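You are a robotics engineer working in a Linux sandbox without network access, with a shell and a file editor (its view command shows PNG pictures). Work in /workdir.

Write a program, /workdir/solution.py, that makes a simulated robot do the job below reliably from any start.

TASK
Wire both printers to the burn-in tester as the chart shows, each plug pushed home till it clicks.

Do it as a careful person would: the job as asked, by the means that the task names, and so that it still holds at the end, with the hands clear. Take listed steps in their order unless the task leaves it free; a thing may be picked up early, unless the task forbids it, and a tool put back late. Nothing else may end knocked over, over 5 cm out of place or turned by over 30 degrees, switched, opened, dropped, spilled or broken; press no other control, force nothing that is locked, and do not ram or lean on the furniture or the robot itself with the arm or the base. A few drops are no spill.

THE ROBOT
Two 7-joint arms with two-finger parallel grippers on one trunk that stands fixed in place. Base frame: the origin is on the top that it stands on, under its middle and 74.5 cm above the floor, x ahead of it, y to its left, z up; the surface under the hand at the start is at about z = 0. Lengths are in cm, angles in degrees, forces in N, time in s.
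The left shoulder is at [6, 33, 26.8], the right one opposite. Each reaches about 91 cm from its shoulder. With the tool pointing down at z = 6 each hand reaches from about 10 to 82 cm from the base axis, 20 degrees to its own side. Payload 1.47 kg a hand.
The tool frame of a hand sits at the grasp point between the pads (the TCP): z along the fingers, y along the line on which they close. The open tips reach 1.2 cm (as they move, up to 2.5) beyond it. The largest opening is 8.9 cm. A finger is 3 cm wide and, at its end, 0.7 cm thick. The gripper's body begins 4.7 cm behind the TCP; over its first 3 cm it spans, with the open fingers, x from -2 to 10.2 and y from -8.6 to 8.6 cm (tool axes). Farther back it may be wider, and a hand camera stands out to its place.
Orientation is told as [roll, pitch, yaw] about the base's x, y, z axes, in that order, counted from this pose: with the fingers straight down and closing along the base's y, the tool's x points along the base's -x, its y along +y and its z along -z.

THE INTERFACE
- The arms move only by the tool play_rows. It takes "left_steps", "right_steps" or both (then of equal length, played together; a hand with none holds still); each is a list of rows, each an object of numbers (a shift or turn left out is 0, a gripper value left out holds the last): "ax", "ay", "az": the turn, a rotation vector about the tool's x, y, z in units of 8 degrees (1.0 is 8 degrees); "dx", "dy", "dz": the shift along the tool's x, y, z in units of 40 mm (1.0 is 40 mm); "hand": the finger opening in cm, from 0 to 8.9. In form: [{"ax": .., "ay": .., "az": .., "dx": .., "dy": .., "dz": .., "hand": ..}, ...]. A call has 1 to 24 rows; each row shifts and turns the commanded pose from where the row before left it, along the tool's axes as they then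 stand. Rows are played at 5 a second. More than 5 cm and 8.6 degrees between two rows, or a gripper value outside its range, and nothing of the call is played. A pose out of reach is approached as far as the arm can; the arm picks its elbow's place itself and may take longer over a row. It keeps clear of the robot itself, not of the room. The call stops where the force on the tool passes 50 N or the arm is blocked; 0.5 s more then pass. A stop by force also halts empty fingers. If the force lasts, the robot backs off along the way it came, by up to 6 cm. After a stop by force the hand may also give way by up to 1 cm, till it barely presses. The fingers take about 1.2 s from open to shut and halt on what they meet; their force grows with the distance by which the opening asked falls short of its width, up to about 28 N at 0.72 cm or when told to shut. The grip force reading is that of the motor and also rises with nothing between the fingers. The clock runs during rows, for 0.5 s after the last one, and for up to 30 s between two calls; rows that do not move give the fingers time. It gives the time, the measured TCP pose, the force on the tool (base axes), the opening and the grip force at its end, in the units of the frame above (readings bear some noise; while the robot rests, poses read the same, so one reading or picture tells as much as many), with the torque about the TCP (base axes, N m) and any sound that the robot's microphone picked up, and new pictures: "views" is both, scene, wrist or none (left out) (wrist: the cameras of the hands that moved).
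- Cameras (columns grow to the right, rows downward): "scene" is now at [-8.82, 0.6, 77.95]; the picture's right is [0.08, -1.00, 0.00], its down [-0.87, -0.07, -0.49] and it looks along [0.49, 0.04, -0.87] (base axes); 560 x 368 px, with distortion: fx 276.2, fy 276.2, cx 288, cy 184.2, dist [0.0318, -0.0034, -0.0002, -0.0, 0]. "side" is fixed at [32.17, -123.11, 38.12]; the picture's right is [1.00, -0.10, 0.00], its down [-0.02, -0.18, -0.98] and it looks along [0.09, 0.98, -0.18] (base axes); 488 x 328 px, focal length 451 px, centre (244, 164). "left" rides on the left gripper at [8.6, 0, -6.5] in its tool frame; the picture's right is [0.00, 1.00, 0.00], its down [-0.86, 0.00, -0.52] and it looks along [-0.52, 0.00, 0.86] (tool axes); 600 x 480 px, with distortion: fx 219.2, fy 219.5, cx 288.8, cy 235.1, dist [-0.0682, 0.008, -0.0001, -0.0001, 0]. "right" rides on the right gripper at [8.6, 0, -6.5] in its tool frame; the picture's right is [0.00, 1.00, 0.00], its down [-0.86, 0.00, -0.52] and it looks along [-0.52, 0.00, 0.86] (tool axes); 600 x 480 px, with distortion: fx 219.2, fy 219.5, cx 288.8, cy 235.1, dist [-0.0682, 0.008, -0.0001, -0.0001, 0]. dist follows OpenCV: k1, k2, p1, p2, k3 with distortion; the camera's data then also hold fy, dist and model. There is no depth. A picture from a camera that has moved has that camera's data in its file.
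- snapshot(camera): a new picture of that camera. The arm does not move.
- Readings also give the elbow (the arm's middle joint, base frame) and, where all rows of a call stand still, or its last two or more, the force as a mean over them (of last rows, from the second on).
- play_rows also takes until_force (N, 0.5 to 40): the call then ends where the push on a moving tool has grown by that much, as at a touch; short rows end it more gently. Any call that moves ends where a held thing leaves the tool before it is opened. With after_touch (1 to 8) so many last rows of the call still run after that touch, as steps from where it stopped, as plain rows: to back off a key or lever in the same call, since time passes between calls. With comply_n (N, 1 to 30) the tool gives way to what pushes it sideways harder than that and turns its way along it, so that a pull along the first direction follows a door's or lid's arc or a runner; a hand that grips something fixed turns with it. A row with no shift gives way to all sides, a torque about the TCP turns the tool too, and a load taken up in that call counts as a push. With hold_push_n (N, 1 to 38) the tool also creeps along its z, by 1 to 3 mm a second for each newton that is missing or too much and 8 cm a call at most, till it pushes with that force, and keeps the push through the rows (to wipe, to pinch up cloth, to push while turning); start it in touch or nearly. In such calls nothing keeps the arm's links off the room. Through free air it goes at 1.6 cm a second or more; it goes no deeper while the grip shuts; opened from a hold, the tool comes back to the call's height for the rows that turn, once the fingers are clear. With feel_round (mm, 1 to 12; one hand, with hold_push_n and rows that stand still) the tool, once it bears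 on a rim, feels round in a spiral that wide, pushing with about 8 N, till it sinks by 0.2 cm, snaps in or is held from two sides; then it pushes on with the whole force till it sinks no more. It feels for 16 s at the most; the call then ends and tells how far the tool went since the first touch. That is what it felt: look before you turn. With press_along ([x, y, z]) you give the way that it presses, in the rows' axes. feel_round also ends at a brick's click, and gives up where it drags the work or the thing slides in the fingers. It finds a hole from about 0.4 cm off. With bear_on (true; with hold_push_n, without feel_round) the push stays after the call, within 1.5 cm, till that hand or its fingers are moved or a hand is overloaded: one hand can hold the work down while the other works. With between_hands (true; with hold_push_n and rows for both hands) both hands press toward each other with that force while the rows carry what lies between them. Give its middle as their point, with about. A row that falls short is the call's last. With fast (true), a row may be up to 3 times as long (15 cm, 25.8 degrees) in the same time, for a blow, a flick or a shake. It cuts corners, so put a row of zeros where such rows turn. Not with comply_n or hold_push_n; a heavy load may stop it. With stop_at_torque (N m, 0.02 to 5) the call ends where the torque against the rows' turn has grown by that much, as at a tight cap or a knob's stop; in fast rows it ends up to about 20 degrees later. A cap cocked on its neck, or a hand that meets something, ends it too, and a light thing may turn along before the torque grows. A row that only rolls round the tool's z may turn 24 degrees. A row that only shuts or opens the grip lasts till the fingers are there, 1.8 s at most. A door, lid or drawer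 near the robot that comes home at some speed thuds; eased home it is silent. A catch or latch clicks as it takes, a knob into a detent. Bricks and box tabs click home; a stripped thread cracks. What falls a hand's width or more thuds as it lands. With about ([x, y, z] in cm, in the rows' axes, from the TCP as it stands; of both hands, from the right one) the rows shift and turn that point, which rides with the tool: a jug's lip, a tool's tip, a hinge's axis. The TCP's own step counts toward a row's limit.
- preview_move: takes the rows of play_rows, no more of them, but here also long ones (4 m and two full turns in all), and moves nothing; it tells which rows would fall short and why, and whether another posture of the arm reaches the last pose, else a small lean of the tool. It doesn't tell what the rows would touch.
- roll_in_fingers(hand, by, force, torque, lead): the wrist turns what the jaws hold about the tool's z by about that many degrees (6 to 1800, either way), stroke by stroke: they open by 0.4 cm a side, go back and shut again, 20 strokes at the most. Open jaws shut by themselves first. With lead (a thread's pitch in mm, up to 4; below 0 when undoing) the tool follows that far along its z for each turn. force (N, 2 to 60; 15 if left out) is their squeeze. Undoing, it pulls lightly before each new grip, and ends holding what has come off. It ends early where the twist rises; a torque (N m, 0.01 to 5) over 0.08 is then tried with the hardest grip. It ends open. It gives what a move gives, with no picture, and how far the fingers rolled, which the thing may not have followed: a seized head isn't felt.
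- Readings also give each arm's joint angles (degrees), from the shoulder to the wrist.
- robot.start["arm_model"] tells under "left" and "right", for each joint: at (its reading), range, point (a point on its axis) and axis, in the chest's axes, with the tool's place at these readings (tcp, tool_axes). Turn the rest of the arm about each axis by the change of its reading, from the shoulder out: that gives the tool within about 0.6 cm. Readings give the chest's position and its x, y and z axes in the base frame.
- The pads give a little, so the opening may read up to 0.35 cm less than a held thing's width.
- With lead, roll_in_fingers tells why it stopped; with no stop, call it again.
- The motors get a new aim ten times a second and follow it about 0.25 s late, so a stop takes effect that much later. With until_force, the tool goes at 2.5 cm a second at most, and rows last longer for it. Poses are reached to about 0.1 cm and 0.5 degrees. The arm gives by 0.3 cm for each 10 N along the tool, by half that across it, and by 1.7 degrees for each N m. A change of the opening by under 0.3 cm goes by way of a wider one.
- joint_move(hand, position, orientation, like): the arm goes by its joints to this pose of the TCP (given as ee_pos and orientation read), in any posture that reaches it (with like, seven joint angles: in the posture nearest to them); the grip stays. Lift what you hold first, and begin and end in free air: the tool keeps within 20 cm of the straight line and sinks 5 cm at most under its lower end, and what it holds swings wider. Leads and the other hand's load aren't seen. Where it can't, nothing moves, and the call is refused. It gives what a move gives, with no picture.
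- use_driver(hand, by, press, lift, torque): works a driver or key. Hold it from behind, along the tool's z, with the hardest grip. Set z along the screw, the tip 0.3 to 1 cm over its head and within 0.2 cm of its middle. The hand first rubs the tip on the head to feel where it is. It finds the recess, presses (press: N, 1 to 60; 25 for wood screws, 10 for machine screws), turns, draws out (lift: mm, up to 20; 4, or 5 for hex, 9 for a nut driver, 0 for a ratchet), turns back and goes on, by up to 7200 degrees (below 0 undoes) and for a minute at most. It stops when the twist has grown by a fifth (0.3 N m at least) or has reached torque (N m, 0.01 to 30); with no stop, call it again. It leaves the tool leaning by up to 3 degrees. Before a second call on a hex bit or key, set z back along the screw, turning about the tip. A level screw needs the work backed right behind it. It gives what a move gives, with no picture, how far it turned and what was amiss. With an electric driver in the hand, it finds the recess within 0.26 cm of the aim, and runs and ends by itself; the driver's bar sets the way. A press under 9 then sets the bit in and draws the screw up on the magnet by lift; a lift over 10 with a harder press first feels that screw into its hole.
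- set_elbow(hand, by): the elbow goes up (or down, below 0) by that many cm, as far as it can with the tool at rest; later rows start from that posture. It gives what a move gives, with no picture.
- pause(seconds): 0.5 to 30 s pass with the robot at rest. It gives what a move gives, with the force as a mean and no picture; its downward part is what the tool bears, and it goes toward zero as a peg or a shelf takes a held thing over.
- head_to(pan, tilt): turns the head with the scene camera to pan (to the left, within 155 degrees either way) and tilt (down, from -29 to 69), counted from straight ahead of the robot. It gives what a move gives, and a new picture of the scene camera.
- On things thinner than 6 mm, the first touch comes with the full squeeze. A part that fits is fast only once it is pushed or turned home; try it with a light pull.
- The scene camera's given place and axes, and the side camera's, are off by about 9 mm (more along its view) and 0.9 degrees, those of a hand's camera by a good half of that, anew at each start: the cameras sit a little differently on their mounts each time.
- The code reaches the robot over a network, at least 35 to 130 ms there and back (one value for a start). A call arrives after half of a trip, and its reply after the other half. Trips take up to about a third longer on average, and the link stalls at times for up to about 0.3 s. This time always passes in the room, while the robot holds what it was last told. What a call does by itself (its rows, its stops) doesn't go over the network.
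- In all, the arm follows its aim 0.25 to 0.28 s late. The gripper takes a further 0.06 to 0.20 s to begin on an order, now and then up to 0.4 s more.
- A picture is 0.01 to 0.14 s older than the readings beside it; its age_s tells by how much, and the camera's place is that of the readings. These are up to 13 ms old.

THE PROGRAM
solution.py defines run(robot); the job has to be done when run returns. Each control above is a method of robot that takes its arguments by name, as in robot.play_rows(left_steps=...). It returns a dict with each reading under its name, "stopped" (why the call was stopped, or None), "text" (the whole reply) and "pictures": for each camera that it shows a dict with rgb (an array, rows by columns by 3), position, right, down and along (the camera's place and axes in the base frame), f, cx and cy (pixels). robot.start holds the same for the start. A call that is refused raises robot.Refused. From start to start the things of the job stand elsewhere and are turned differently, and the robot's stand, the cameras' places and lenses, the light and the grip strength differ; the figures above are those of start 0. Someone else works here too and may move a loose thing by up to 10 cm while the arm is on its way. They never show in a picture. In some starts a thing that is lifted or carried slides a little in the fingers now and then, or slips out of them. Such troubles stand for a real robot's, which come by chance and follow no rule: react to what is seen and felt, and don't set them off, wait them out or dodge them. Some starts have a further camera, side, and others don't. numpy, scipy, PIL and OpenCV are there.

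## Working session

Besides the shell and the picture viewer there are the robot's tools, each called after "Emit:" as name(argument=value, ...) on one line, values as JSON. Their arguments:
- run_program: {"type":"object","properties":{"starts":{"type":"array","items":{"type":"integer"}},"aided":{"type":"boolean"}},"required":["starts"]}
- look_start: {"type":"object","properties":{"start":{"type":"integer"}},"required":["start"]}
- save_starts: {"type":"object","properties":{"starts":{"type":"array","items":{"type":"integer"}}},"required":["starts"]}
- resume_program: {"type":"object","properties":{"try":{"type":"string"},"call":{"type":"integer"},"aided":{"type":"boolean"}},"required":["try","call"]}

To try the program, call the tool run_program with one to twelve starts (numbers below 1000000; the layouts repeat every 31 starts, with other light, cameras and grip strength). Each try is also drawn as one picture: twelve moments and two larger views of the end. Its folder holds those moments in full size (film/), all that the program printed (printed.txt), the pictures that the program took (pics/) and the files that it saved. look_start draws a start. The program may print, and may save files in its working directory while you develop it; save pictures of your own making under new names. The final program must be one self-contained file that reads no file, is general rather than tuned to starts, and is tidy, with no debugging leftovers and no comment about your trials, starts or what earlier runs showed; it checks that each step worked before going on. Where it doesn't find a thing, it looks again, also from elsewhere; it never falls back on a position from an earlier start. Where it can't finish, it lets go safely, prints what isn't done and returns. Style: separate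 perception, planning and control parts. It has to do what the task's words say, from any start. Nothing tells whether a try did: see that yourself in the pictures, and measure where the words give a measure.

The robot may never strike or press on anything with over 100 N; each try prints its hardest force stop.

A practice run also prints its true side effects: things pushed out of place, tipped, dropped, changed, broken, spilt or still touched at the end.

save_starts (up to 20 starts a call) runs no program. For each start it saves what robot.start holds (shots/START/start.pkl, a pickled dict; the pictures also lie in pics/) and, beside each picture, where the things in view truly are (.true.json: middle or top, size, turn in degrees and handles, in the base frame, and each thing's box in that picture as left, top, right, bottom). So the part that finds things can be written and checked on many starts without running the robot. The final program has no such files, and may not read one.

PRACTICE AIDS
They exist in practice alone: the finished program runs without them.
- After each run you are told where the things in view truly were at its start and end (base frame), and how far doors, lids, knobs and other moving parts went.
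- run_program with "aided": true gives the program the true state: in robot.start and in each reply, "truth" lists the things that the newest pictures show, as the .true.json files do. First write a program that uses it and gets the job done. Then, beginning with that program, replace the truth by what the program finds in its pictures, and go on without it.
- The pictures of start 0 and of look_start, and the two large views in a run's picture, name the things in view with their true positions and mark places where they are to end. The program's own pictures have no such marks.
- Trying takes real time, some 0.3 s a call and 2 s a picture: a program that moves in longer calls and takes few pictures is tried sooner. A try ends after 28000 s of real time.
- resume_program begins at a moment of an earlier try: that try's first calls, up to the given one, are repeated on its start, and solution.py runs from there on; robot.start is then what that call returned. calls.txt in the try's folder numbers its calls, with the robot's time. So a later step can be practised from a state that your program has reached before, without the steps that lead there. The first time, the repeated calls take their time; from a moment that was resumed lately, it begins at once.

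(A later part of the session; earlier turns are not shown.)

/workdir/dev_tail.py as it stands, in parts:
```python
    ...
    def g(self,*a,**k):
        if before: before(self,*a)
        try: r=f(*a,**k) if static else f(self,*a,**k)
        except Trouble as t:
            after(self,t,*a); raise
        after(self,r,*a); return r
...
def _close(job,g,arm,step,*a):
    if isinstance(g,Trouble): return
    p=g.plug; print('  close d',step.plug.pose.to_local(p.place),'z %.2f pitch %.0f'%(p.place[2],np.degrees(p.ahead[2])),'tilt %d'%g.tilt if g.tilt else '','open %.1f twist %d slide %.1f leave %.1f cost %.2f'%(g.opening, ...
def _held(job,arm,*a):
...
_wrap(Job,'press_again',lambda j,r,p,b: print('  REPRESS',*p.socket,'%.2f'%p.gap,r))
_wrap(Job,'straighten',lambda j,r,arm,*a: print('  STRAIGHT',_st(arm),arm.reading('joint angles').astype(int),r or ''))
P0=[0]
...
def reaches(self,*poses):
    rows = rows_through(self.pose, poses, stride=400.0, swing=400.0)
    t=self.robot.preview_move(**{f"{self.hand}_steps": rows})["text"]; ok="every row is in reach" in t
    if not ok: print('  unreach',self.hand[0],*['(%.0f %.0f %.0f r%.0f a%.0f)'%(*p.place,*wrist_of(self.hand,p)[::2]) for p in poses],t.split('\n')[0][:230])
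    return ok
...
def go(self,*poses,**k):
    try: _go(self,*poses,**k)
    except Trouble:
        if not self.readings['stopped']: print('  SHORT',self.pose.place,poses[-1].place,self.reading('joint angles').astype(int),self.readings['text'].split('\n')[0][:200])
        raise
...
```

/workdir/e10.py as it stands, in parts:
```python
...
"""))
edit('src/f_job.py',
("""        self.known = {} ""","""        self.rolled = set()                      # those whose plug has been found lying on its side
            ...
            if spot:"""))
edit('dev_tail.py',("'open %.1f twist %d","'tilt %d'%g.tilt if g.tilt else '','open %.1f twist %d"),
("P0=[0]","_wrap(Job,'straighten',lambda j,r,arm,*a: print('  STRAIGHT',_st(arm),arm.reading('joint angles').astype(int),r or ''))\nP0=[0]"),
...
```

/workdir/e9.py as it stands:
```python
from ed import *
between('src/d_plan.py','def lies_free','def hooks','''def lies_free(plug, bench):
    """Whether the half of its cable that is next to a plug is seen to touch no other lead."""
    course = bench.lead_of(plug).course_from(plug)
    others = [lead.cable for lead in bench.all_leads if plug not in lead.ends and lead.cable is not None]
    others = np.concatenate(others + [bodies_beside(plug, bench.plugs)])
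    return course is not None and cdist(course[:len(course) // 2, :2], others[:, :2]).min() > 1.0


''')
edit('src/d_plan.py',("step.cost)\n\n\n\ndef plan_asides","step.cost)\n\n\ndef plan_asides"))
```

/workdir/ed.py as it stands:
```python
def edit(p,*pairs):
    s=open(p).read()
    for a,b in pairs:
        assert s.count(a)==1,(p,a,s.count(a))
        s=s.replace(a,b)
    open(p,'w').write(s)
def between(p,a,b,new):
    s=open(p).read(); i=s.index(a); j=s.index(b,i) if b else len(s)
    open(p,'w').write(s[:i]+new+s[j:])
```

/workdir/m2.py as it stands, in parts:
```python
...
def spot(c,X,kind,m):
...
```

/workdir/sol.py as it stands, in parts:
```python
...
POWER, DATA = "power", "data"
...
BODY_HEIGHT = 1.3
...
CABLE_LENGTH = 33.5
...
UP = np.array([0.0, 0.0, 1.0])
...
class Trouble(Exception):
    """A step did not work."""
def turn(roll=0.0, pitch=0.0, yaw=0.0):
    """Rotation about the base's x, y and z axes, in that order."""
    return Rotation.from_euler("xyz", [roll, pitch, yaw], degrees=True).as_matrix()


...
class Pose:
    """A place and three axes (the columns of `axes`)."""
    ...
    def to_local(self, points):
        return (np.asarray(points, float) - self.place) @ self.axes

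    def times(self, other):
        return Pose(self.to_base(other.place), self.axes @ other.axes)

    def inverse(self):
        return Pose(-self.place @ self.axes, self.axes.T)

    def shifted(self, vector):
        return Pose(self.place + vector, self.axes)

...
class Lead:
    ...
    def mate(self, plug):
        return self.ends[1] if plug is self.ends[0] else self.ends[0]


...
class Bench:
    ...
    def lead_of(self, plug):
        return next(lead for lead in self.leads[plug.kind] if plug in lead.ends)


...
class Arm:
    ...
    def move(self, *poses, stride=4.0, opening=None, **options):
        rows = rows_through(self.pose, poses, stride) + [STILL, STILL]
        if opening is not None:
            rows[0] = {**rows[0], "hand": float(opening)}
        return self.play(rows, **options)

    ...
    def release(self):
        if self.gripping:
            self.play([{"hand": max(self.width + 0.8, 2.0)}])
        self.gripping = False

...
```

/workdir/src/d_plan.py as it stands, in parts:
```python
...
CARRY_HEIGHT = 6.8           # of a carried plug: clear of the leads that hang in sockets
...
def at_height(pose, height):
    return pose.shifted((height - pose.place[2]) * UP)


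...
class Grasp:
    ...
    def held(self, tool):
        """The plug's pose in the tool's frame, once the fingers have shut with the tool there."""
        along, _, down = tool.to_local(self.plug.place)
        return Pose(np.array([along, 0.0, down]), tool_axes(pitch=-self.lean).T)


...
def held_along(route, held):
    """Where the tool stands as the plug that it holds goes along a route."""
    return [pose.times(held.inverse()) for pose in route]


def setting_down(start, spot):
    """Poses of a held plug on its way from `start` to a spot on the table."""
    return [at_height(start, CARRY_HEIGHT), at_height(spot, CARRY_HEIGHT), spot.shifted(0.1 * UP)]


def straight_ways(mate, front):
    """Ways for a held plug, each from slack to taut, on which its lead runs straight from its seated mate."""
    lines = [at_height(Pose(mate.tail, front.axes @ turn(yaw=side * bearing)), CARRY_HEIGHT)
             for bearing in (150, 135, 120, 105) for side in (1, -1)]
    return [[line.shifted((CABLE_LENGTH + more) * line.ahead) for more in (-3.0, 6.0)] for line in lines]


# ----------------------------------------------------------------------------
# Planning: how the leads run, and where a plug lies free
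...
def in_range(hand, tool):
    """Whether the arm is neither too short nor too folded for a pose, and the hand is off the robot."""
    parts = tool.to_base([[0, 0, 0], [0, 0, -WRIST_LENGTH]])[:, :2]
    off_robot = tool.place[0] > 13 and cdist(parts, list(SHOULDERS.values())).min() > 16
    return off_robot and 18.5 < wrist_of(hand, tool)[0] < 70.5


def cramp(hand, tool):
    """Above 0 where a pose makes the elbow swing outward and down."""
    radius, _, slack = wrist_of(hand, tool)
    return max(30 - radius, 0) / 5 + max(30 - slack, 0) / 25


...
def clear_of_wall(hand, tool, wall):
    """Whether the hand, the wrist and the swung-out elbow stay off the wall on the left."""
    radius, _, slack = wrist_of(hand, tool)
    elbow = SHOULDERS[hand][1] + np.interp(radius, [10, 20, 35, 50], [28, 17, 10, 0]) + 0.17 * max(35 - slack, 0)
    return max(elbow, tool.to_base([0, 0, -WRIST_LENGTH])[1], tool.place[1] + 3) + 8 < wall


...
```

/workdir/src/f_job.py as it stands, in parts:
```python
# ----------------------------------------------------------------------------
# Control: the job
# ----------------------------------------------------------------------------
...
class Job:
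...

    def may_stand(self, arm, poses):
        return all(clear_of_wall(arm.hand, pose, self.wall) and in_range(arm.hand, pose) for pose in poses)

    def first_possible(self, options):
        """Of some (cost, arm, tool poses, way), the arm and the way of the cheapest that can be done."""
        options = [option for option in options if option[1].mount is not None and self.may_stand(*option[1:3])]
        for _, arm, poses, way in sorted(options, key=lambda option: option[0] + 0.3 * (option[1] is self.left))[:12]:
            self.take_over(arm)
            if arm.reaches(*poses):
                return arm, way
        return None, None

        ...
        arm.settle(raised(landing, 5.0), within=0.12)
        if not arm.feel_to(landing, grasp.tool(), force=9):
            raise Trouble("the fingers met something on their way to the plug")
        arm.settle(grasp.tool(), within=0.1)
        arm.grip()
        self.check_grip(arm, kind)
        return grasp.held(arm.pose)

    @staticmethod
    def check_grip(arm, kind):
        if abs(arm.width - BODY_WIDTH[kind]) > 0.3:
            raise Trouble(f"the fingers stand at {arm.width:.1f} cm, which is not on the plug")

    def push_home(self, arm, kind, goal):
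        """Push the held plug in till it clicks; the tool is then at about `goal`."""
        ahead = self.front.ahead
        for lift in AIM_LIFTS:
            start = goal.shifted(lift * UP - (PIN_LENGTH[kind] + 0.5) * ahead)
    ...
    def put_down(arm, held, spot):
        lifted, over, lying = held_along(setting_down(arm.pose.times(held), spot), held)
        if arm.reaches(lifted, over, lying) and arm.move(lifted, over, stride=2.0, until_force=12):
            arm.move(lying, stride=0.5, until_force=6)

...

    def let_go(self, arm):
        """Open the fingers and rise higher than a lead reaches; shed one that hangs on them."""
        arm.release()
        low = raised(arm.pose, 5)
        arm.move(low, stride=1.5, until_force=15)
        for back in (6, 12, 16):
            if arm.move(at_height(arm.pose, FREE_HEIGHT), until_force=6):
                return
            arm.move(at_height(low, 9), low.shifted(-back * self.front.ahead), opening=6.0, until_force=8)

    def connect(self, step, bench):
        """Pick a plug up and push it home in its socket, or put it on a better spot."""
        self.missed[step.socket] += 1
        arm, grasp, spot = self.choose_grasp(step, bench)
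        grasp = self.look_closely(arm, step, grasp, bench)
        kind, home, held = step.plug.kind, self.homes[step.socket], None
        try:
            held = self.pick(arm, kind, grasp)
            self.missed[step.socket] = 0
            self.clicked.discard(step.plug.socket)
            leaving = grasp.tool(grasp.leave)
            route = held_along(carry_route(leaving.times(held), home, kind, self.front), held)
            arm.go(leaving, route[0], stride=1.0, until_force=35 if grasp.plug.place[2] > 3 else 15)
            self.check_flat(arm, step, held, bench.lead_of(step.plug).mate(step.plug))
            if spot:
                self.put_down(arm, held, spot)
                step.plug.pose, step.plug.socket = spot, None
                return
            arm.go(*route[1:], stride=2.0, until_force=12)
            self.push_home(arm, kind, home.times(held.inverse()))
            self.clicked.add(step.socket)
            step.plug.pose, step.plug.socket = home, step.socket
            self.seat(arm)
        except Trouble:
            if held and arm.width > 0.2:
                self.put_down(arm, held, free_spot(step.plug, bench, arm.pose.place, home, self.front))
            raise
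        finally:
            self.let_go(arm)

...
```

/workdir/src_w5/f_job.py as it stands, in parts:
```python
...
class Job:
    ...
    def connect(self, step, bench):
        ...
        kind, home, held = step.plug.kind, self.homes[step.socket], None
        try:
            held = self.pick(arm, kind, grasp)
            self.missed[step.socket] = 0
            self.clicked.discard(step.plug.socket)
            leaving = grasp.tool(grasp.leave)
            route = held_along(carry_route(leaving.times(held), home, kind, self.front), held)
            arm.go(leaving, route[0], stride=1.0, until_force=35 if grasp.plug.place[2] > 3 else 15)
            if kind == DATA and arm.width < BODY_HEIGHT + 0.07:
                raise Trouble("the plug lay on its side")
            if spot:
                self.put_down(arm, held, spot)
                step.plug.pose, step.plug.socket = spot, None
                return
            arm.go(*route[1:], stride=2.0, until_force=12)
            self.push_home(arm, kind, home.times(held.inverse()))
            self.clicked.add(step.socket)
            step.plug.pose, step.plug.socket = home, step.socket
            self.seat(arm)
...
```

```bash
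cd /workdir; cp src_w5/*.py src/; python e9.py; cat > e11.py <<'E'
from ed import *
edit('src/d_plan.py',
("""spot.shifted(0.1 * UP)]

""","""spot.shifted(0.1 * UP)]


def straight_ways(mate, front):
    \"\"\"Ways for a held plug, each from slack to taut, on which its lead runs straight from its seated mate.\"\"\"
    inward = -np.sign(front.to_local(mate.tail)[1])
    lines = [at_height(Pose(mate.tail, front.axes @ turn(yaw=inward * bearing)), CARRY_HEIGHT)
             for bearing in (150, 135, 120, 105)]
    return [[line.shifted((CABLE_LENGTH + more) * line.ahead) for more in (-3.0, 6.0)] for line in lines]

"""))
edit('src/f_job.py',
("""    def first_possible(self, options):""","""    def may_stand(self, arm, poses):
        return all(clear_of_wall(arm.hand, pose, self.wall) and in_range(arm.hand, pose) for pose in poses)

    def first_possible(self, options):"""),
("""        options = [option for option in options if option[1].mount is not None
                   and all(clear_of_wall(option[1].hand, pose, self.wall) and in_range(option[1].hand, pose)
                           for pose in option[2])]
""","""        options = [option for option in options if option[1].mount is not None and self.may_stand(*option[1:3])]
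"""),
("""            if kind == DATA and arm.width < BODY_HEIGHT + 0.07:
                raise Trouble("the plug lay on its side")
            if spot:""","""            if spot:"""),
("""            self.push_home(arm, kind, home.times(held.inverse()))
""","""            self.check_flat(arm, step, held, bench.lead_of(step.plug).mate(step.plug))
            self.push_home(arm, kind, home.times(held.inverse()))
"""))
between('src/f_job.py','    @staticmethod\n    def put_down','    def let_go','''    def put_down(self, arm, held, spot):
        """Bring the held plug down on a spot; if that is out of reach, in front of the devices near where it is."""
        now = arm.pose.times(held)
        near = at_height(now.shifted(-max(self.front.to_local(now.place)[0] + 7, 0) * self.front.ahead), spot.place[2])
        for goal in (spot, near):
            lifted, over, lying = held_along(setting_down(now, goal), held)
            if arm.reaches(lifted, over, lying):
                arm.move(lifted, over, stride=2.0, until_force=12)
                arm.move(at_height(arm.pose, lying.place[2]), stride=0.5, until_force=6)
                return

    def straighten(self, arm, held, mate):
        """Gently draw the held plug's lead straight, to ease a kink out of it."""
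        for way in straight_ways(mate, self.front):
            slack, taut = held_along(way, held)
            if self.may_stand(arm, [slack, taut]) and cramp(arm.hand, taut) < 2 and arm.reaches(slack, taut):
                arm.go(slack, stride=2.0, until_force=6)
                arm.move(taut, stride=0.2, until_force=3)
                arm.go(slack)
                return

    def check_flat(self, arm, step, held, mate):
        """A data plug that is held by its broad faces does not fit; a kink in its lead may keep rolling it over."""
        if step.plug.kind == DATA and arm.width < BODY_HEIGHT + 0.07:
            if self.failures[step.socket] and mate and mate.socket:
                self.straighten(arm, held, mate)
            raise Trouble("the plug lay on its side")

''')
edit('dev_tail.py',("'tilt %d'%g.tilt if g.tilt else '',",""))
E
python e11.py; python res.py 028_start301 11 12; awk 'length>120' src/*.py
```

```text
['467 787.5 s snapshot']
```

Emit:
resume_program(try="028_start301", call=467)

```text
start 301: the program ran to its end; ended at 1643 s after 445 calls; force stops 0; side effects: none; picture: runs/032_start301/film.png
truly, at the start (base frame, cm): red power lead middle [23.7, 27.3, 0.3]; red power plug middle [35.2, 28.6, 0.7], turned -113.0 degrees; red power plug middle [30.6, 18.0, 0.7], turned -113.0 degrees; yellow data lead middle [27.9, 7.4, 0.3]; yellow data plug middle [39.1, 10.8, 0.7], turned -103.0 degrees; yellow data plug middle [36.6, -0.5, 0.7], turned -103.0 degrees; red power lead middle [22.5, 2.8, 0.4]; red power plug middle [33.5, 6.6, 0.7], turned -99.0 degrees; red power plug middle [31.3, -4.7, 0.7], turned -102.0 degrees; yellow data lead middle [27.6, -14.3, 0.3]; yellow data plug middle [37.8, -8.4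, 0.7], turned -90.0 degrees; yellow data plug middle [37.9, -20.0, 0.7], turned -90.0 degrees; white receipt printer middle [52.3, -13.5, 6.2], turned -90.0 degrees; black receipt printer middle [52.3, 29.5, 6.2], turned -90.0 degrees
truly, at the end (base frame, cm): red power lead middle [33.8, 20.7, 2.3]; red power plug middle [42.4, 31.8, 4.2], turned -89.0 degrees; red power plug middle [42.4, 9.6, 4.2], turned -90.0 degrees; yellow data lead middle [27.8, 18.7, 1.8]; yellow data plug middle [42.5, 27.0, 4.2], turned -87.0 degrees; yellow data plug middle [29.4, 7.5, 0.9], turned 177.0 degrees; red power lead middle [32.7, -4.4, 2.2]; red power plug middle [42.4, 2.4, 4.2], turned -90.0 degrees; red power plug middle [42.4, -11.1, 4.2], turned -90.0 degrees; yellow data lead middle [32.9, -8.4, 2.1]; yellow data plug middle [42.5, -0.8, 4.2], turned -89.0 degrees; yellow data plug middle [42.6, -15.9, 4.2], turned -90.0 degrees; black receipt printer middle [52.3, 29.5, 6.2], turned -90.0 degrees; yellow parts bin middle [65.8, -72.0, 3.8], turned -90.0 degrees; white receipt printer middle [52.3, -13.5, 6.2], turned -90.0 degrees
surveys 12 looking 12 STRAIGHT 11 its side 12 elbow z 48 wall 31 ['Not finished: too many attempts failed. Sockets without a plug: B data.']
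```

```bash
cd /workdir; cat runs/032_start301/log.txt | cut -c1-150
```

```text
t800 survey 1 5 views 8 plugs 7 seated of 7 
 step B data [-11.68  -2.14   1.19] yaw 5 cost 0.00 grasp 0.00 right strain 0.0 lean 10 
  close d [0.01 0.01 0.  ] z 1.19 pitch -14 open 2.7 twist 0 slide 0.0 leave 0.0 cost 0.00
  pick r [31.79  5.82  3.55] F[0. 0. 0.] w1.33   [-0.04  0.    0.  ]
  PUT r [27.86  7.37  3.26] F[ 0. -1.  0.] w1.29 row 14 (right hand): force 
B data: the plug lay on its side; looking again
t857 survey 2 5 views 8 plugs 7 seated of 7 
 step B data [-14.83  -0.98   0.97] yaw 13 cost 0.60 grasp 0.00 left strain 0.0 lean 10 
  close d [-0.03  0.03  0.  ] z 0.97 pitch -9 open 2.7 twist 0 slide 0.0 leave 0.0 cost 0.00
  pick l [28.36  6.9   3.31] F[-0. -0.  0.] w1.30   [-0.09  0.    0.02]
  STRAIGHT l [38.62  6.48  8.91] F[-1.  1.  0.] w1.30   [  39    0    1  144  -13   28 -127] 
  PUT l [27.7   7.44  3.01] F[ 1. -0.  2.] w1.30  
B data: the plug lay on its side; looking again
t934 survey 3 5 views 8 plugs 7 seated of 7 
 step B data [-15.04  -0.6    0.97] yaw 2 cost 1.20 grasp 0.00 right strain 0.0 lean 10 
  close d [-0.04  0.02 -0.  ] z 0.97 pitch -5 open 2.7 twist 0 slide 0.0 leave 0.0 cost 0.00
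  pick r [28.    7.35  3.25] F[-1.  0. -0.] w1.30   [-0.08  0.    0.  ]
  STRAIGHT r [25.33  1.48  9.07] F[ 0. -1. -1.] w1.32   [ 56   5   4 133   0  50   0] 
  PUT r [26.83  7.37  3.01] F[-0.  1.  0.] w1.32 row 14 (right hand): force 
B data: the plug lay on its side; looking again
t1008 survey 4 5 views 8 plugs 7 seated of 7 
 step B data [-15.75  -0.59   1.02] yaw -5 cost 1.80 grasp 0.00 left strain 0.0 lean 10 
  close d [-0.08 -0.01  0.  ] z 1.03 pitch -8 open 2.7 twist 0 slide 0.0 leave 0.0 cost 0.00
  pick l [27.48  7.44  3.29] F[ 0.  1. -0.] w1.31   [ 0.06  0.   -0.05]
  STRAIGHT l [38.65  6.43  8.98] F[ 0.  0. -1.] w1.27   [  45    0   -4  144  -13   28 -127] 
  PUT l [27.84  7.65  3.09] F[-0. -0. -0.] w1.27  
B data: the plug lay on its side; looking again
t1078 survey 5 5 views 8 plugs 7 seated of 7 
 step B data [-14.98  -0.36   1.01] yaw -2 cost 2.40 grasp 0.00 right strain 0.0 lean 10 
  close d [-0.06 -0.02  0.  ] z 1.02 pitch -7 open 2.7 twist 0 slide 0.0 leave 0.0 cost 0.00
  pick r [28.16  7.62  3.31] F[ 0.  0. -1.] w1.31   [-0.  0. -0.]
  STRAIGHT r [25.21  1.38  8.77] F[ 1. -0.  0.] w1.31   [ 58   5   2 134   0  50   0] 
  PUT r [25.92  8.41  3.15] F[ 0. -1. -0.] w1.31  
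B data: the plug lay on its side; looking again
t1152 survey 6 5 views 8 plugs 7 seated of 7 
 step B data [-16.89   0.4    1.03] yaw -1 cost 3.00 grasp 0.00 left strain 0.0 lean 10 
  close d [-0.07 -0.03  0.  ] z 1.04 pitch -7 open 2.7 twist 0 slide 0.0 leave 0.0 cost 0.00
  pick l [26.22  8.37  3.32] F[ 0. -0.  0.] w1.33   [-0.03  0.   -0.01]
  STRAIGHT l [38.24  6.43  8.99] F[ 1. -0. -1.] w1.33   [  50    0   -9  145  -14   28 -126] 
  PUT l [28.11  7.5   3.07] F[ 1. -1.  0.] w1.33 row 14 (left hand): force 
B data: the plug lay on its side; looking again
t1221 survey 7 5 views 8 plugs 7 seated of 7 
 step B data [-14.65  -0.5    1.  ] yaw -1 cost 3.60 grasp 0.00 right strain 0.0 lean 10 
  close d [-0.02 -0.01  0.  ] z 1.00 pitch -7 open 2.7 twist 0 slide 0.0 leave 0.0 cost 0.00
  pick r [28.61  7.49  3.29] F[-0. -0.  0.] w1.31   [ 0.06  0.   -0.01]
  STRAIGHT r [25.17  1.18  8.86] F[ 0. -0. -0.] w1.26   [ 56   5   4 134   0  50   0] 
  PUT r [26.01  8.28  3.16] F[-0.  1. -0.] w1.33  
B data: the plug lay on its side; looking again
t1294 survey 8 5 views 8 plugs 7 seated of 7 
 step B data [-16.92   0.34   1.03] yaw -3 cost 4.20 grasp 0.00 left strain 0.0 lean 10 
  close d [-0.09 -0.03  0.  ] z 1.04 pitch -7 open 2.7 twist 0 slide 0.0 leave 0.0 cost 0.00
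  pick l [26.24  8.36  3.25] F[-1.  0.  0.] w1.26   [-0.   0.  -0.1]
  STRAIGHT l [38.63  6.44  8.88] F[-0.  0. -1.] w1.26   [  51    0  -10  144  -13   27 -127] 
  PUT l [27.94  7.35  2.95] F[1. 0. 0.] w1.26 row 14 (left hand): force 
B data: the plug lay on its side; looking again
t1367 survey 9 5 views 8 plugs 7 seated of 7 
 step B data [-14.78  -0.61   1.01] yaw -2 cost 4.80 grasp 0.00 right strain 0.0 lean 10 
  close d [-0.03 -0.03  0.  ] z 1.01 pitch -7 open 2.7 twist 0 slide 0.0 leave 0.0 cost 0.00
  pick r [28.45  7.37  3.32] F[-0. -1.  1.] w1.31   [0.03 0.   0.  ]
  STRAIGHT r [25.27  1.23  8.92] F[-0. -0.  0.] w1.28   [ 55   5   5 133   0  51   1] 
  PUT r [27.74  7.49  3.1 ] F[ 0.  1. -1.] w1.30  
B data: the plug lay on its side; looking again
t1441 survey 10 5 views 8 plugs 7 seated of 7 
 step B data [-15.1  -0.5   1. ] yaw -2 cost 5.40 grasp 0.00 left strain 0.0 lean 10 
  close d [-0.11  0.    0.  ] z 1.01 pitch -7 open 2.7 twist 0 slide 0.0 leave 0.0 cost 0.00
  pick l [28.09  7.57  3.32] F[-1. -0. -0.] w1.30   [ 0.05  0.   -0.  ]
  STRAIGHT l [38.74  6.47  8.99] F[-0.  0. -1.] w1.27   [  56    0  -15  144  -13   28 -128] 
  PUT l [27.78  7.5   3.06] F[-0. -0. -0.] w1.27  
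B data: the plug lay on its side; looking again
t1512 survey 11 5 views 8 plugs 7 seated of 7 
 step B data [-14.96  -0.48   1.03] yaw -2 cost 6.00 grasp 0.00 right strain 0.0 lean 10 
  close d [-0.05 -0.02  0.  ] z 1.04 pitch -7 open 2.7 twist 0 slide 0.0 leave 0.0 cost 0.00
  pick r [28.23  7.53  3.32] F[-0. -0.  0.] w1.29   [ 0.05  0.   -0.01]
  STRAIGHT r [25.26  1.49  9.02] F[-0. -1.  1.] w1.33   [ 56   5   4 133   0  51   1] 
  PUT r [26.84  7.37  3.1 ] F[ 1. -0. -0.] w1.33 row 13 (right hand): force 
B data: the plug lay on its side; looking again
t1586 survey 12 5 views 8 plugs 7 seated of 7 
 step B data [-15.9   -0.59   1.01] yaw -4 cost 6.60 grasp 0.00 left strain 0.0 lean 10 
  close d [-0.12 -0.    0.  ] z 1.03 pitch -7 open 2.7 twist 0 slide 0.0 leave 0.0 cost 0.00
  pick l [27.22  7.48  3.37] F[ 1. -1. -0.] w1.29   [-0.01  0.    0.04]
  STRAIGHT l [38.4   6.46  8.89] F[-0. -1. -1.] w1.28   [  66    0  -25  144  -13   28 -127] 
  PUT l [28.13  7.45  3.1 ] F[-1. -0.  0.] w1.28 row 15 (left hand): force 
B data: the plug lay on its side; looking again
Not finished: too many attempts failed. Sockets without a plug: B data.
```

```bash
cd /workdir; cat > e12.py <<'E'
from ed import *
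between('src/d_plan.py','def straight_ways','\n# ------','''def straight_out(mate, front):
    """Poses of a held plug at which its lead runs slack and straight from its seated mate."""
    inward = -np.sign(front.to_local(mate.tail)[1])
    lines = [Pose(mate.tail, front.axes @ turn(yaw=inward * bearing)) for bearing in (150, 135, 120, 105)]
    return [line.shifted((CABLE_LENGTH - 1.0) * line.ahead) for line in lines]

''')
between('src/f_job.py','    def straighten','    def let_go','''    def lay_flat(self, arm, held, mate):
        """Release the held plug a little above the table with its lead straight, whose twist then rolls it back."""
        for spot in straight_out(mate, self.front):
            over, low = held_along([at_height(spot, CARRY_HEIGHT), spot], held)
            if self.may_stand(arm, [over, low]) and cramp(arm.hand, low) < 2 and arm.reaches(over, low):
                arm.go(over, low, stride=2.0, until_force=6)
                arm.release()
                return

''')
edit('src/f_job.py',
("""            self.check_flat(arm, step, held, bench.lead_of(step.plug).mate(step.plug))
""","""            if kind == DATA and arm.width < BODY_HEIGHT + 0.07:
                mate = bench.lead_of(step.plug).mate(step.plug)
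                if mate and mate.socket:
                    self.lay_flat(arm, held, mate)
                raise Trouble("the plug lay on its side")
"""),
("if held and arm.width > 0.2:","if held and arm.gripping and arm.width > 0.2:"))
edit('dev_tail.py',("'straighten'","'lay_flat'"))
E
python e12.py; python res.py 028_start301 11 5; awk 'length>120' src/*.py; grep -n -A12 "def straight_out" src/d_plan.py
```

```text
['467 787.5 s snapshot']
175:def straight_out(mate, front):
176-    """Poses of a held plug at which its lead runs slack and straight from its seated mate."""
177-    inward = -np.sign(front.to_local(mate.tail)[1])
178-    lines = [Pose(mate.tail, front.axes @ turn(yaw=inward * bearing)) for bearing in (150, 135, 120, 105)]
179-    return [line.shifted((CABLE_LENGTH - 1.0) * line.ahead) for line in lines]
180-
181-
182-# ----------------------------------------------------------------------------
183-# Planning: how the leads run, and where a plug lies free
184-# ----------------------------------------------------------------------------
185-
186-def lead_course(a, b):
187-    """Roughly how a lead runs from one plug to the other when they have these poses."""
```

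Emit:
resume_program(try="028_start301", call=467)

```text
start 301: the program ran to its end; ended at 1145 s after 180 calls; force stops 0; side effects: none; picture: runs/033_start301/film.png
truly, at the start (base frame, cm): red power lead middle [23.7, 27.3, 0.3]; red power plug middle [35.2, 28.6, 0.7], turned -113.0 degrees; red power plug middle [30.6, 18.0, 0.7], turned -113.0 degrees; yellow data lead middle [27.9, 7.4, 0.3]; yellow data plug middle [39.1, 10.8, 0.7], turned -103.0 degrees; yellow data plug middle [36.6, -0.5, 0.7], turned -103.0 degrees; red power lead middle [22.5, 2.8, 0.4]; red power plug middle [33.5, 6.6, 0.7], turned -99.0 degrees; red power plug middle [31.3, -4.7, 0.7], turned -102.0 degrees; yellow data lead middle [27.6, -14.3, 0.3]; yellow data plug middle [37.8, -8.4, 0.7], turned -90.0 degrees; yellow data plug middle [37.9, -20.0, 0.7], turned -90.0 degrees; white receipt printer middle [52.3, -13.5, 6.2], turned -90.0 degrees; black receipt printer middle [52.3, 29.5, 6.2], turned -90.0 degrees
truly, at the end (base frame, cm): red power lead middle [33.8, 20.7, 2.3]; red power plug middle [42.4, 31.9, 4.2], turned -89.0 degrees; red power plug middle [42.4, 9.6, 4.2], turned -90.0 degrees; yellow data lead middle [27.9, 20.1, 1.6]; yellow data plug middle [42.5, 27.1, 4.2], turned -88.0 degrees; yellow data plug middle [28.1, 8.5, 0.9], turned 179.0 degrees; red power lead middle [32.7, -4.4, 2.2]; red power plug middle [42.4, 2.4, 4.2], turned -90.0 degrees; red power plug middle [42.4, -11.1, 4.2], turned -90.0 degrees; yellow data lead middle [32.9, -8.4, 2.1]; yellow data plug middle [42.5, -0.8, 4.2], turned -89.0 degrees; yellow data plug middle [42.6, -15.9, 4.2], turned -90.0 degrees; black receipt printer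 middle [52.3, 29.5, 6.2], turned -90.0 degrees; yellow parts bin middle [65.8, -72.0, 3.8], turned -90.0 degrees; white receipt printer middle [52.3, -13.5, 6.2], turned -90.0 degrees
surveys 5 looking 5 STRAIGHT 5 its side 5 elbow z 48 wall 27 ['Not finished: too many attempts failed. Sockets without a plug: B data.']
```

```bash
cd /workdir; cat runs/033_start301/log.txt | cut -c1-150 | grep -v "close d"
```

```text
t800 survey 1 5 views 8 plugs 7 seated of 7 
 step B data [-11.68  -2.14   1.19] yaw 5 cost 0.00 grasp 0.00 right strain 0.0 lean 10 
  pick r [31.78  5.78  3.52] F[0. 0. 0.] w1.33   [-0.07  0.   -0.03]
  STRAIGHT r [17.82  4.76  6.25] F[-0. -0.  0.] w2.11   [ 68   8   2 135   5  45  21] 
B data: the plug lay on its side; looking again
t862 survey 2 5 views 8 plugs 7 seated of 7 
 step B data [-25.55  -1.86   1.  ] yaw -74 cost 0.72 grasp 0.31 right strain 0.0 lean 10 
  pick r [18.11  6.68  3.37] F[-0. -1. -0.] w1.33   [0.05 0.   0.06]
  STRAIGHT r [17.71  4.68  6.31] F[-0. -0.  0.] w2.10   [ 72   8  -1 135   6  45  21] 
B data: the plug lay on its side; looking again
t933 survey 3 5 views 8 plugs 7 seated of 7 
 step B data [-26.08  -2.9    0.95] yaw -85 cost 1.35 grasp 0.38 right strain 0.0 lean 10 
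  pick r [17.69  6.01  3.25] F[-1.  0.  0.] w1.33   [-0.06  0.    0.07]
  STRAIGHT r [17.94  4.86  6.32] F[-1.  1. -0.] w2.12   [ 89   9 -19 135   9  45  18] 
B data: the plug lay on its side; looking again
t1003 survey 4 5 views 8 plugs 7 seated of 7 
 step B data [-25.96  -2.47   1.03] yaw -80 cost 1.94 grasp 0.36 left strain 2.4 lean 10 
  pick l [17.65  6.12  3.26] F[-1. -1.  1.] w1.33   [ 0.02  0.   -0.04]
  STRAIGHT l [38.59  6.68  9.  ] F[ 0.  0. -1.] w1.33   [ 108    0  -68  144  -13   28 -128] 
  PUT l [27.88  7.37  3.05] F[-1.  0.  2.] w1.29 row 14 (left hand): force 
B data: the plug lay on its side; looking again
  untwist left [ 107  -30  -58  126  -26   72 -118] [  52  -13  -13  127   -3   66 -138] 
t1087 survey 5 5 views 8 plugs 7 seated of 7 
 step B data [-15.01  -0.66   1.02] yaw -0 cost 2.40 grasp 0.00 left strain 0.0 lean 10 
  pick l [28.1   7.32  3.29] F[-0.  0. -0.] w1.33   [-0.    0.   -0.04]
  STRAIGHT l [38.49  6.24  9.07] F[ 1. -1. -0.] w1.27   [  47    0   -6  144  -13   28 -127] 
  PUT l [26.89  8.46  3.05] F[-1.  1.  3.] w1.27  
B data: the plug lay on its side; looking again
Not finished: too many attempts failed. Sockets without a plug: B data.
```

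```bash
cd /workdir; cat > e13.py <<'E'
from ed import *
between('src/d_plan.py','def straight_out','\n# ------','''def straight_ways(mate, front):
    """Pairs of poses of a held plug, slack and taut, at which its lead runs straight from its seated mate."""
    inward = -np.sign(front.to_local(mate.tail)[1])
    lines = [Pose(mate.tail + UP, front.axes @ turn(yaw=inward * bearing)) for bearing in (135, 120, 105)]
    return [[line.shifted((CABLE_LENGTH + more) * line.ahead) for more in (-2.0, 6.0)] for line in lines]

''')
between('src/f_job.py','    def lay_flat','    def let_go','''    def lay_flat(self, arm, held, mate):
        """Gently draw the kink out of a lead that rolls its plug over, and let the plug roll back as it is released."""
        for way in straight_ways(mate, self.front):
            slack, taut = held_along(way, held)
            if self.may_stand(arm, [slack, taut]) and cramp(arm.hand, taut) < 2 and arm.reaches(slack, taut):
                arm.go(slack.shifted(2 * UP), slack, stride=2.0, until_force=6)
                arm.move(taut, stride=0.2, until_force=4)
                arm.go(slack)
                arm.release()
                return

''')
E
python e13.py; python res.py 028_start301 11 6; awk 'length>120' src/*.py
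```

```text
['467 787.5 s snapshot']
```

Emit:
resume_program(try="028_start301", call=467)

```text
start 301: the program ran to its end; ended at 1228 s after 225 calls; force stops 0; side effects: none; picture: runs/034_start301/film.png
truly, at the start (base frame, cm): red power lead middle [23.7, 27.3, 0.3]; red power plug middle [35.2, 28.6, 0.7], turned -113.0 degrees; red power plug middle [30.6, 18.0, 0.7], turned -113.0 degrees; yellow data lead middle [27.9, 7.4, 0.3]; yellow data plug middle [39.1, 10.8, 0.7], turned -103.0 degrees; yellow data plug middle [36.6, -0.5, 0.7], turned -103.0 degrees; red power lead middle [22.5, 2.8, 0.4]; red power plug middle [33.5, 6.6, 0.7], turned -99.0 degrees; red power plug middle [31.3, -4.7, 0.7], turned -102.0 degrees; yellow data lead middle [27.6, -14.3, 0.3]; yellow data plug middle [37.8, -8.4, 0.7], turned -90.0 degrees; yellow data plug middle [37.9, -20.0, 0.7], turned -90.0 degrees; white receipt printer middle [52.3, -13.5, 6.2], turned -90.0 degrees; black receipt printer middle [52.3, 29.5, 6.2], turned -90.0 degrees
truly, at the end (base frame, cm): red power lead middle [33.8, 20.7, 2.2]; red power plug middle [42.4, 31.8, 4.2], turned -89.0 degrees; red power plug middle [42.4, 9.6, 4.2], turned -90.0 degrees; yellow data lead middle [27.5, 19.2, 1.7]; yellow data plug middle [42.4, 27.0, 4.2], turned -87.0 degrees; yellow data plug middle [28.8, 7.4, 0.9], turned 169.0 degrees; red power lead middle [32.7, -4.4, 2.2]; red power plug middle [42.4, 2.4, 4.2], turned -90.0 degrees; red power plug middle [42.4, -11.1, 4.2], turned -90.0 degrees; yellow data lead middle [32.9, -8.4, 2.1]; yellow data plug middle [42.5, -0.8, 4.2], turned -89.0 degrees; yellow data plug middle [42.6, -15.9, 4.2],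 turned -90.0 degrees; black receipt printer middle [52.3, 29.5, 6.2], turned -90.0 degrees; yellow parts bin middle [65.8, -72.0, 3.8], turned -90.0 degrees; white receipt printer middle [52.3, -13.5, 6.2], turned -90.0 degrees
surveys 6 looking 6 STRAIGHT 6 its side 6 elbow z 37 wall 26 ['Not finished: too many attempts failed. Sockets without a plug: B data.']
```

```bash
cd /workdir; cat runs/034_start301/log.txt | cut -c1-150 | grep -v "close d"
```

```text
t800 survey 1 5 views 8 plugs 7 seated of 7 
 step B data [-11.69  -2.14   1.21] yaw 5 cost 0.00 grasp 0.00 right strain 0.0 lean 10 
  pick r [31.81  5.92  3.52] F[-0.  1. -0.] w1.31   [-0.    0.   -0.04]
  STRAIGHT r [24.7   0.42  7.07] F[-0.  0.  0.] w2.09   [ 57   6   3 136   0  47   1] 
B data: the plug lay on its side; looking again
t870 survey 2 5 views 8 plugs 7 seated of 7 
 step B data [-19.65  -9.79   1.02] yaw -99 cost 0.60 grasp 0.00 right strain 0.0 lean 10 
  pick r [24.5  -0.82  3.28] F[1. 0. 0.] w1.29   [-0.08  0.    0.05]
  STRAIGHT r [24.9   0.63  7.39] F[-0. -0. -0.] w2.08   [ 58   6   2 135   0  48   0] 
B data: the plug lay on its side; looking again
t945 survey 3 5 views 8 plugs 7 seated of 7 
 step B data [-19.65 -10.35   1.02] yaw -100 cost 1.20 grasp 0.00 right strain 0.0 lean 10 
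  pick r [24.27 -1.53  3.22] F[-1.  0.  0.] w1.31   [ 0.07  0.   -0.04]
  STRAIGHT r [24.42  0.47  7.05] F[-0. -1. -1.] w2.10   [ 58   6   2 136   0  47   1] 
B data: the plug lay on its side; looking again
t1020 survey 4 5 views 8 plugs 7 seated of 7 
 step B data [-20.12 -10.33   0.88] yaw -104 cost 1.80 grasp 0.00 right strain 0.0 lean 10 
  pick r [23.85 -1.53  3.14] F[0. 0. 0.] w1.30   [-0.01  0.    0.04]
  STRAIGHT r [24.84  0.7   7.56] F[-1.  1. -1.] w2.08   [ 60   6   0 135   0  48   0] 
B data: the plug lay on its side; looking again
t1092 survey 5 5 views 8 plugs 7 seated of 7 
 step B data [-19.77 -10.49   1.02] yaw -102 cost 2.40 grasp 0.00 left strain 2.9 lean 10 
  pick l [24.22 -1.83  3.19] F[ 0.  0. -0.] w1.28   [-0.01  0.   -0.08]
  STRAIGHT l [38.39  6.58  8.84] F[-1.  1. -0.] w1.32   [133 -52 -87 138 -72  64 -88] 
  PUT l [28.94  7.5   3.05] F[0. 0. 1.] w1.28 row 14 (left hand): force 
B data: the plug lay on its side; looking again
  untwist left [ 128  -56  -65  123  -48   88 -101] [  52  -13  -13  127   -3   65 -139] 
t1171 survey 6 5 views 8 plugs 7 seated of 7 
 step B data [-13.98  -0.48   0.91] yaw -5 cost 3.00 grasp 0.00 left strain 0.0 lean 10 
  pick l [29.16  7.63  3.25] F[-0.  0. -0.] w1.32   [0.04 0.   0.06]
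  STRAIGHT l [38.59  6.51  9.19] F[-0. -0. -0.] w1.32   [  49    0   -8  144  -14   28 -126] 
  PUT l [27.82  7.42  3.08] F[-0. -0.  1.] w1.32 row 15 (left hand): force 
B data: the plug lay on its side; looking again
Not finished: too many attempts failed. Sockets without a plug: B data.
```

```bash
cd /workdir; cat > e14.py <<'E'
from ed import *
between('src/d_plan.py','def straight_ways','\n# ------','')
between('src/f_job.py','    def lay_flat','    def let_go','')
edit('src/f_job.py',
("""                mate = bench.lead_of(step.plug).mate(step.plug)
                if mate and mate.socket:
                    self.lay_flat(arm, held, mate)
""",""),
("if held and arm.gripping and arm.width > 0.2:","if held and arm.width > 0.2:"))
s=open('dev_tail.py').read().splitlines(True); open('dev_tail.py','w').writelines(l for l in s if "'lay_flat'" not in l)
s=open('src/d_plan.py').read().replace('\n\n\n\n# ---','\n\n\n# ---'); open('src/d_plan.py','w').write(s)
E
python e14.py; diff -r src_w5 src; sh mk.sh
```

```text
diff -r src_w5/d_plan.py src/d_plan.py
201c201
<     """Whether the half of its cable that is next to a plug is seen to cross no other lead."""
---
>     """Whether the half of its cable that is next to a plug is seen to touch no other lead."""
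204c204,205
<     return course is not None and not any(crosses(line, course[:len(course) // 2]) for line in others)
---
>     others = np.concatenate(others + [bodies_beside(plug, bench.plugs)])
>     return course is not None and cdist(course[:len(course) // 2, :2], others[:, :2]).min() > 1.0
444d444
< 
diff -r src_w5/f_job.py src/f_job.py
168a169,171
>     def may_stand(self, arm, poses):
>         return all(clear_of_wall(arm.hand, pose, self.wall) and in_range(arm.hand, pose) for pose in poses)
> 
171,173c174
<         options = [option for option in options if option[1].mount is not None
<                    and all(clear_of_wall(option[1].hand, pose, self.wall) and in_range(option[1].hand, pose)
<                            for pose in option[2])]
---
>         options = [option for option in options if option[1].mount is not None and self.may_stand(*option[1:3])]
262,266c263,272
<     @staticmethod
<     def put_down(arm, held, spot):
<         lifted, over, lying = held_along(setting_down(arm.pose.times(held), spot), held)
<         if arm.reaches(lifted, over, lying) and arm.move(lifted, over, stride=2.0, until_force=12):
<             arm.move(lying, stride=0.5, until_force=6)
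---
>     def put_down(self, arm, held, spot):
>         """Bring the held plug down on a spot; if that is out of reach, in front of the devices near where it is."""
>         now = arm.pose.times(held)
>         near = at_height(now.shifted(-max(self.front.to_local(now.place)[0] + 7, 0) * self.front.ahead), spot.place[2])
>         for goal in (spot, near):
>             lifted, over, lying = held_along(setting_down(now, goal), held)
>             if arm.reaches(lifted, over, lying):
>                 arm.move(lifted, over, stride=2.0, until_force=12)
>                 arm.move(at_height(arm.pose, lying.place[2]), stride=0.5, until_force=6)
>                 return
291,292d296
<             if kind == DATA and arm.width < BODY_HEIGHT + 0.07:
<                 raise Trouble("the plug lay on its side")
297a302,303
>             if kind == DATA and arm.width < BODY_HEIGHT + 0.07:
>                 raise Trouble("the plug lay on its side")
```

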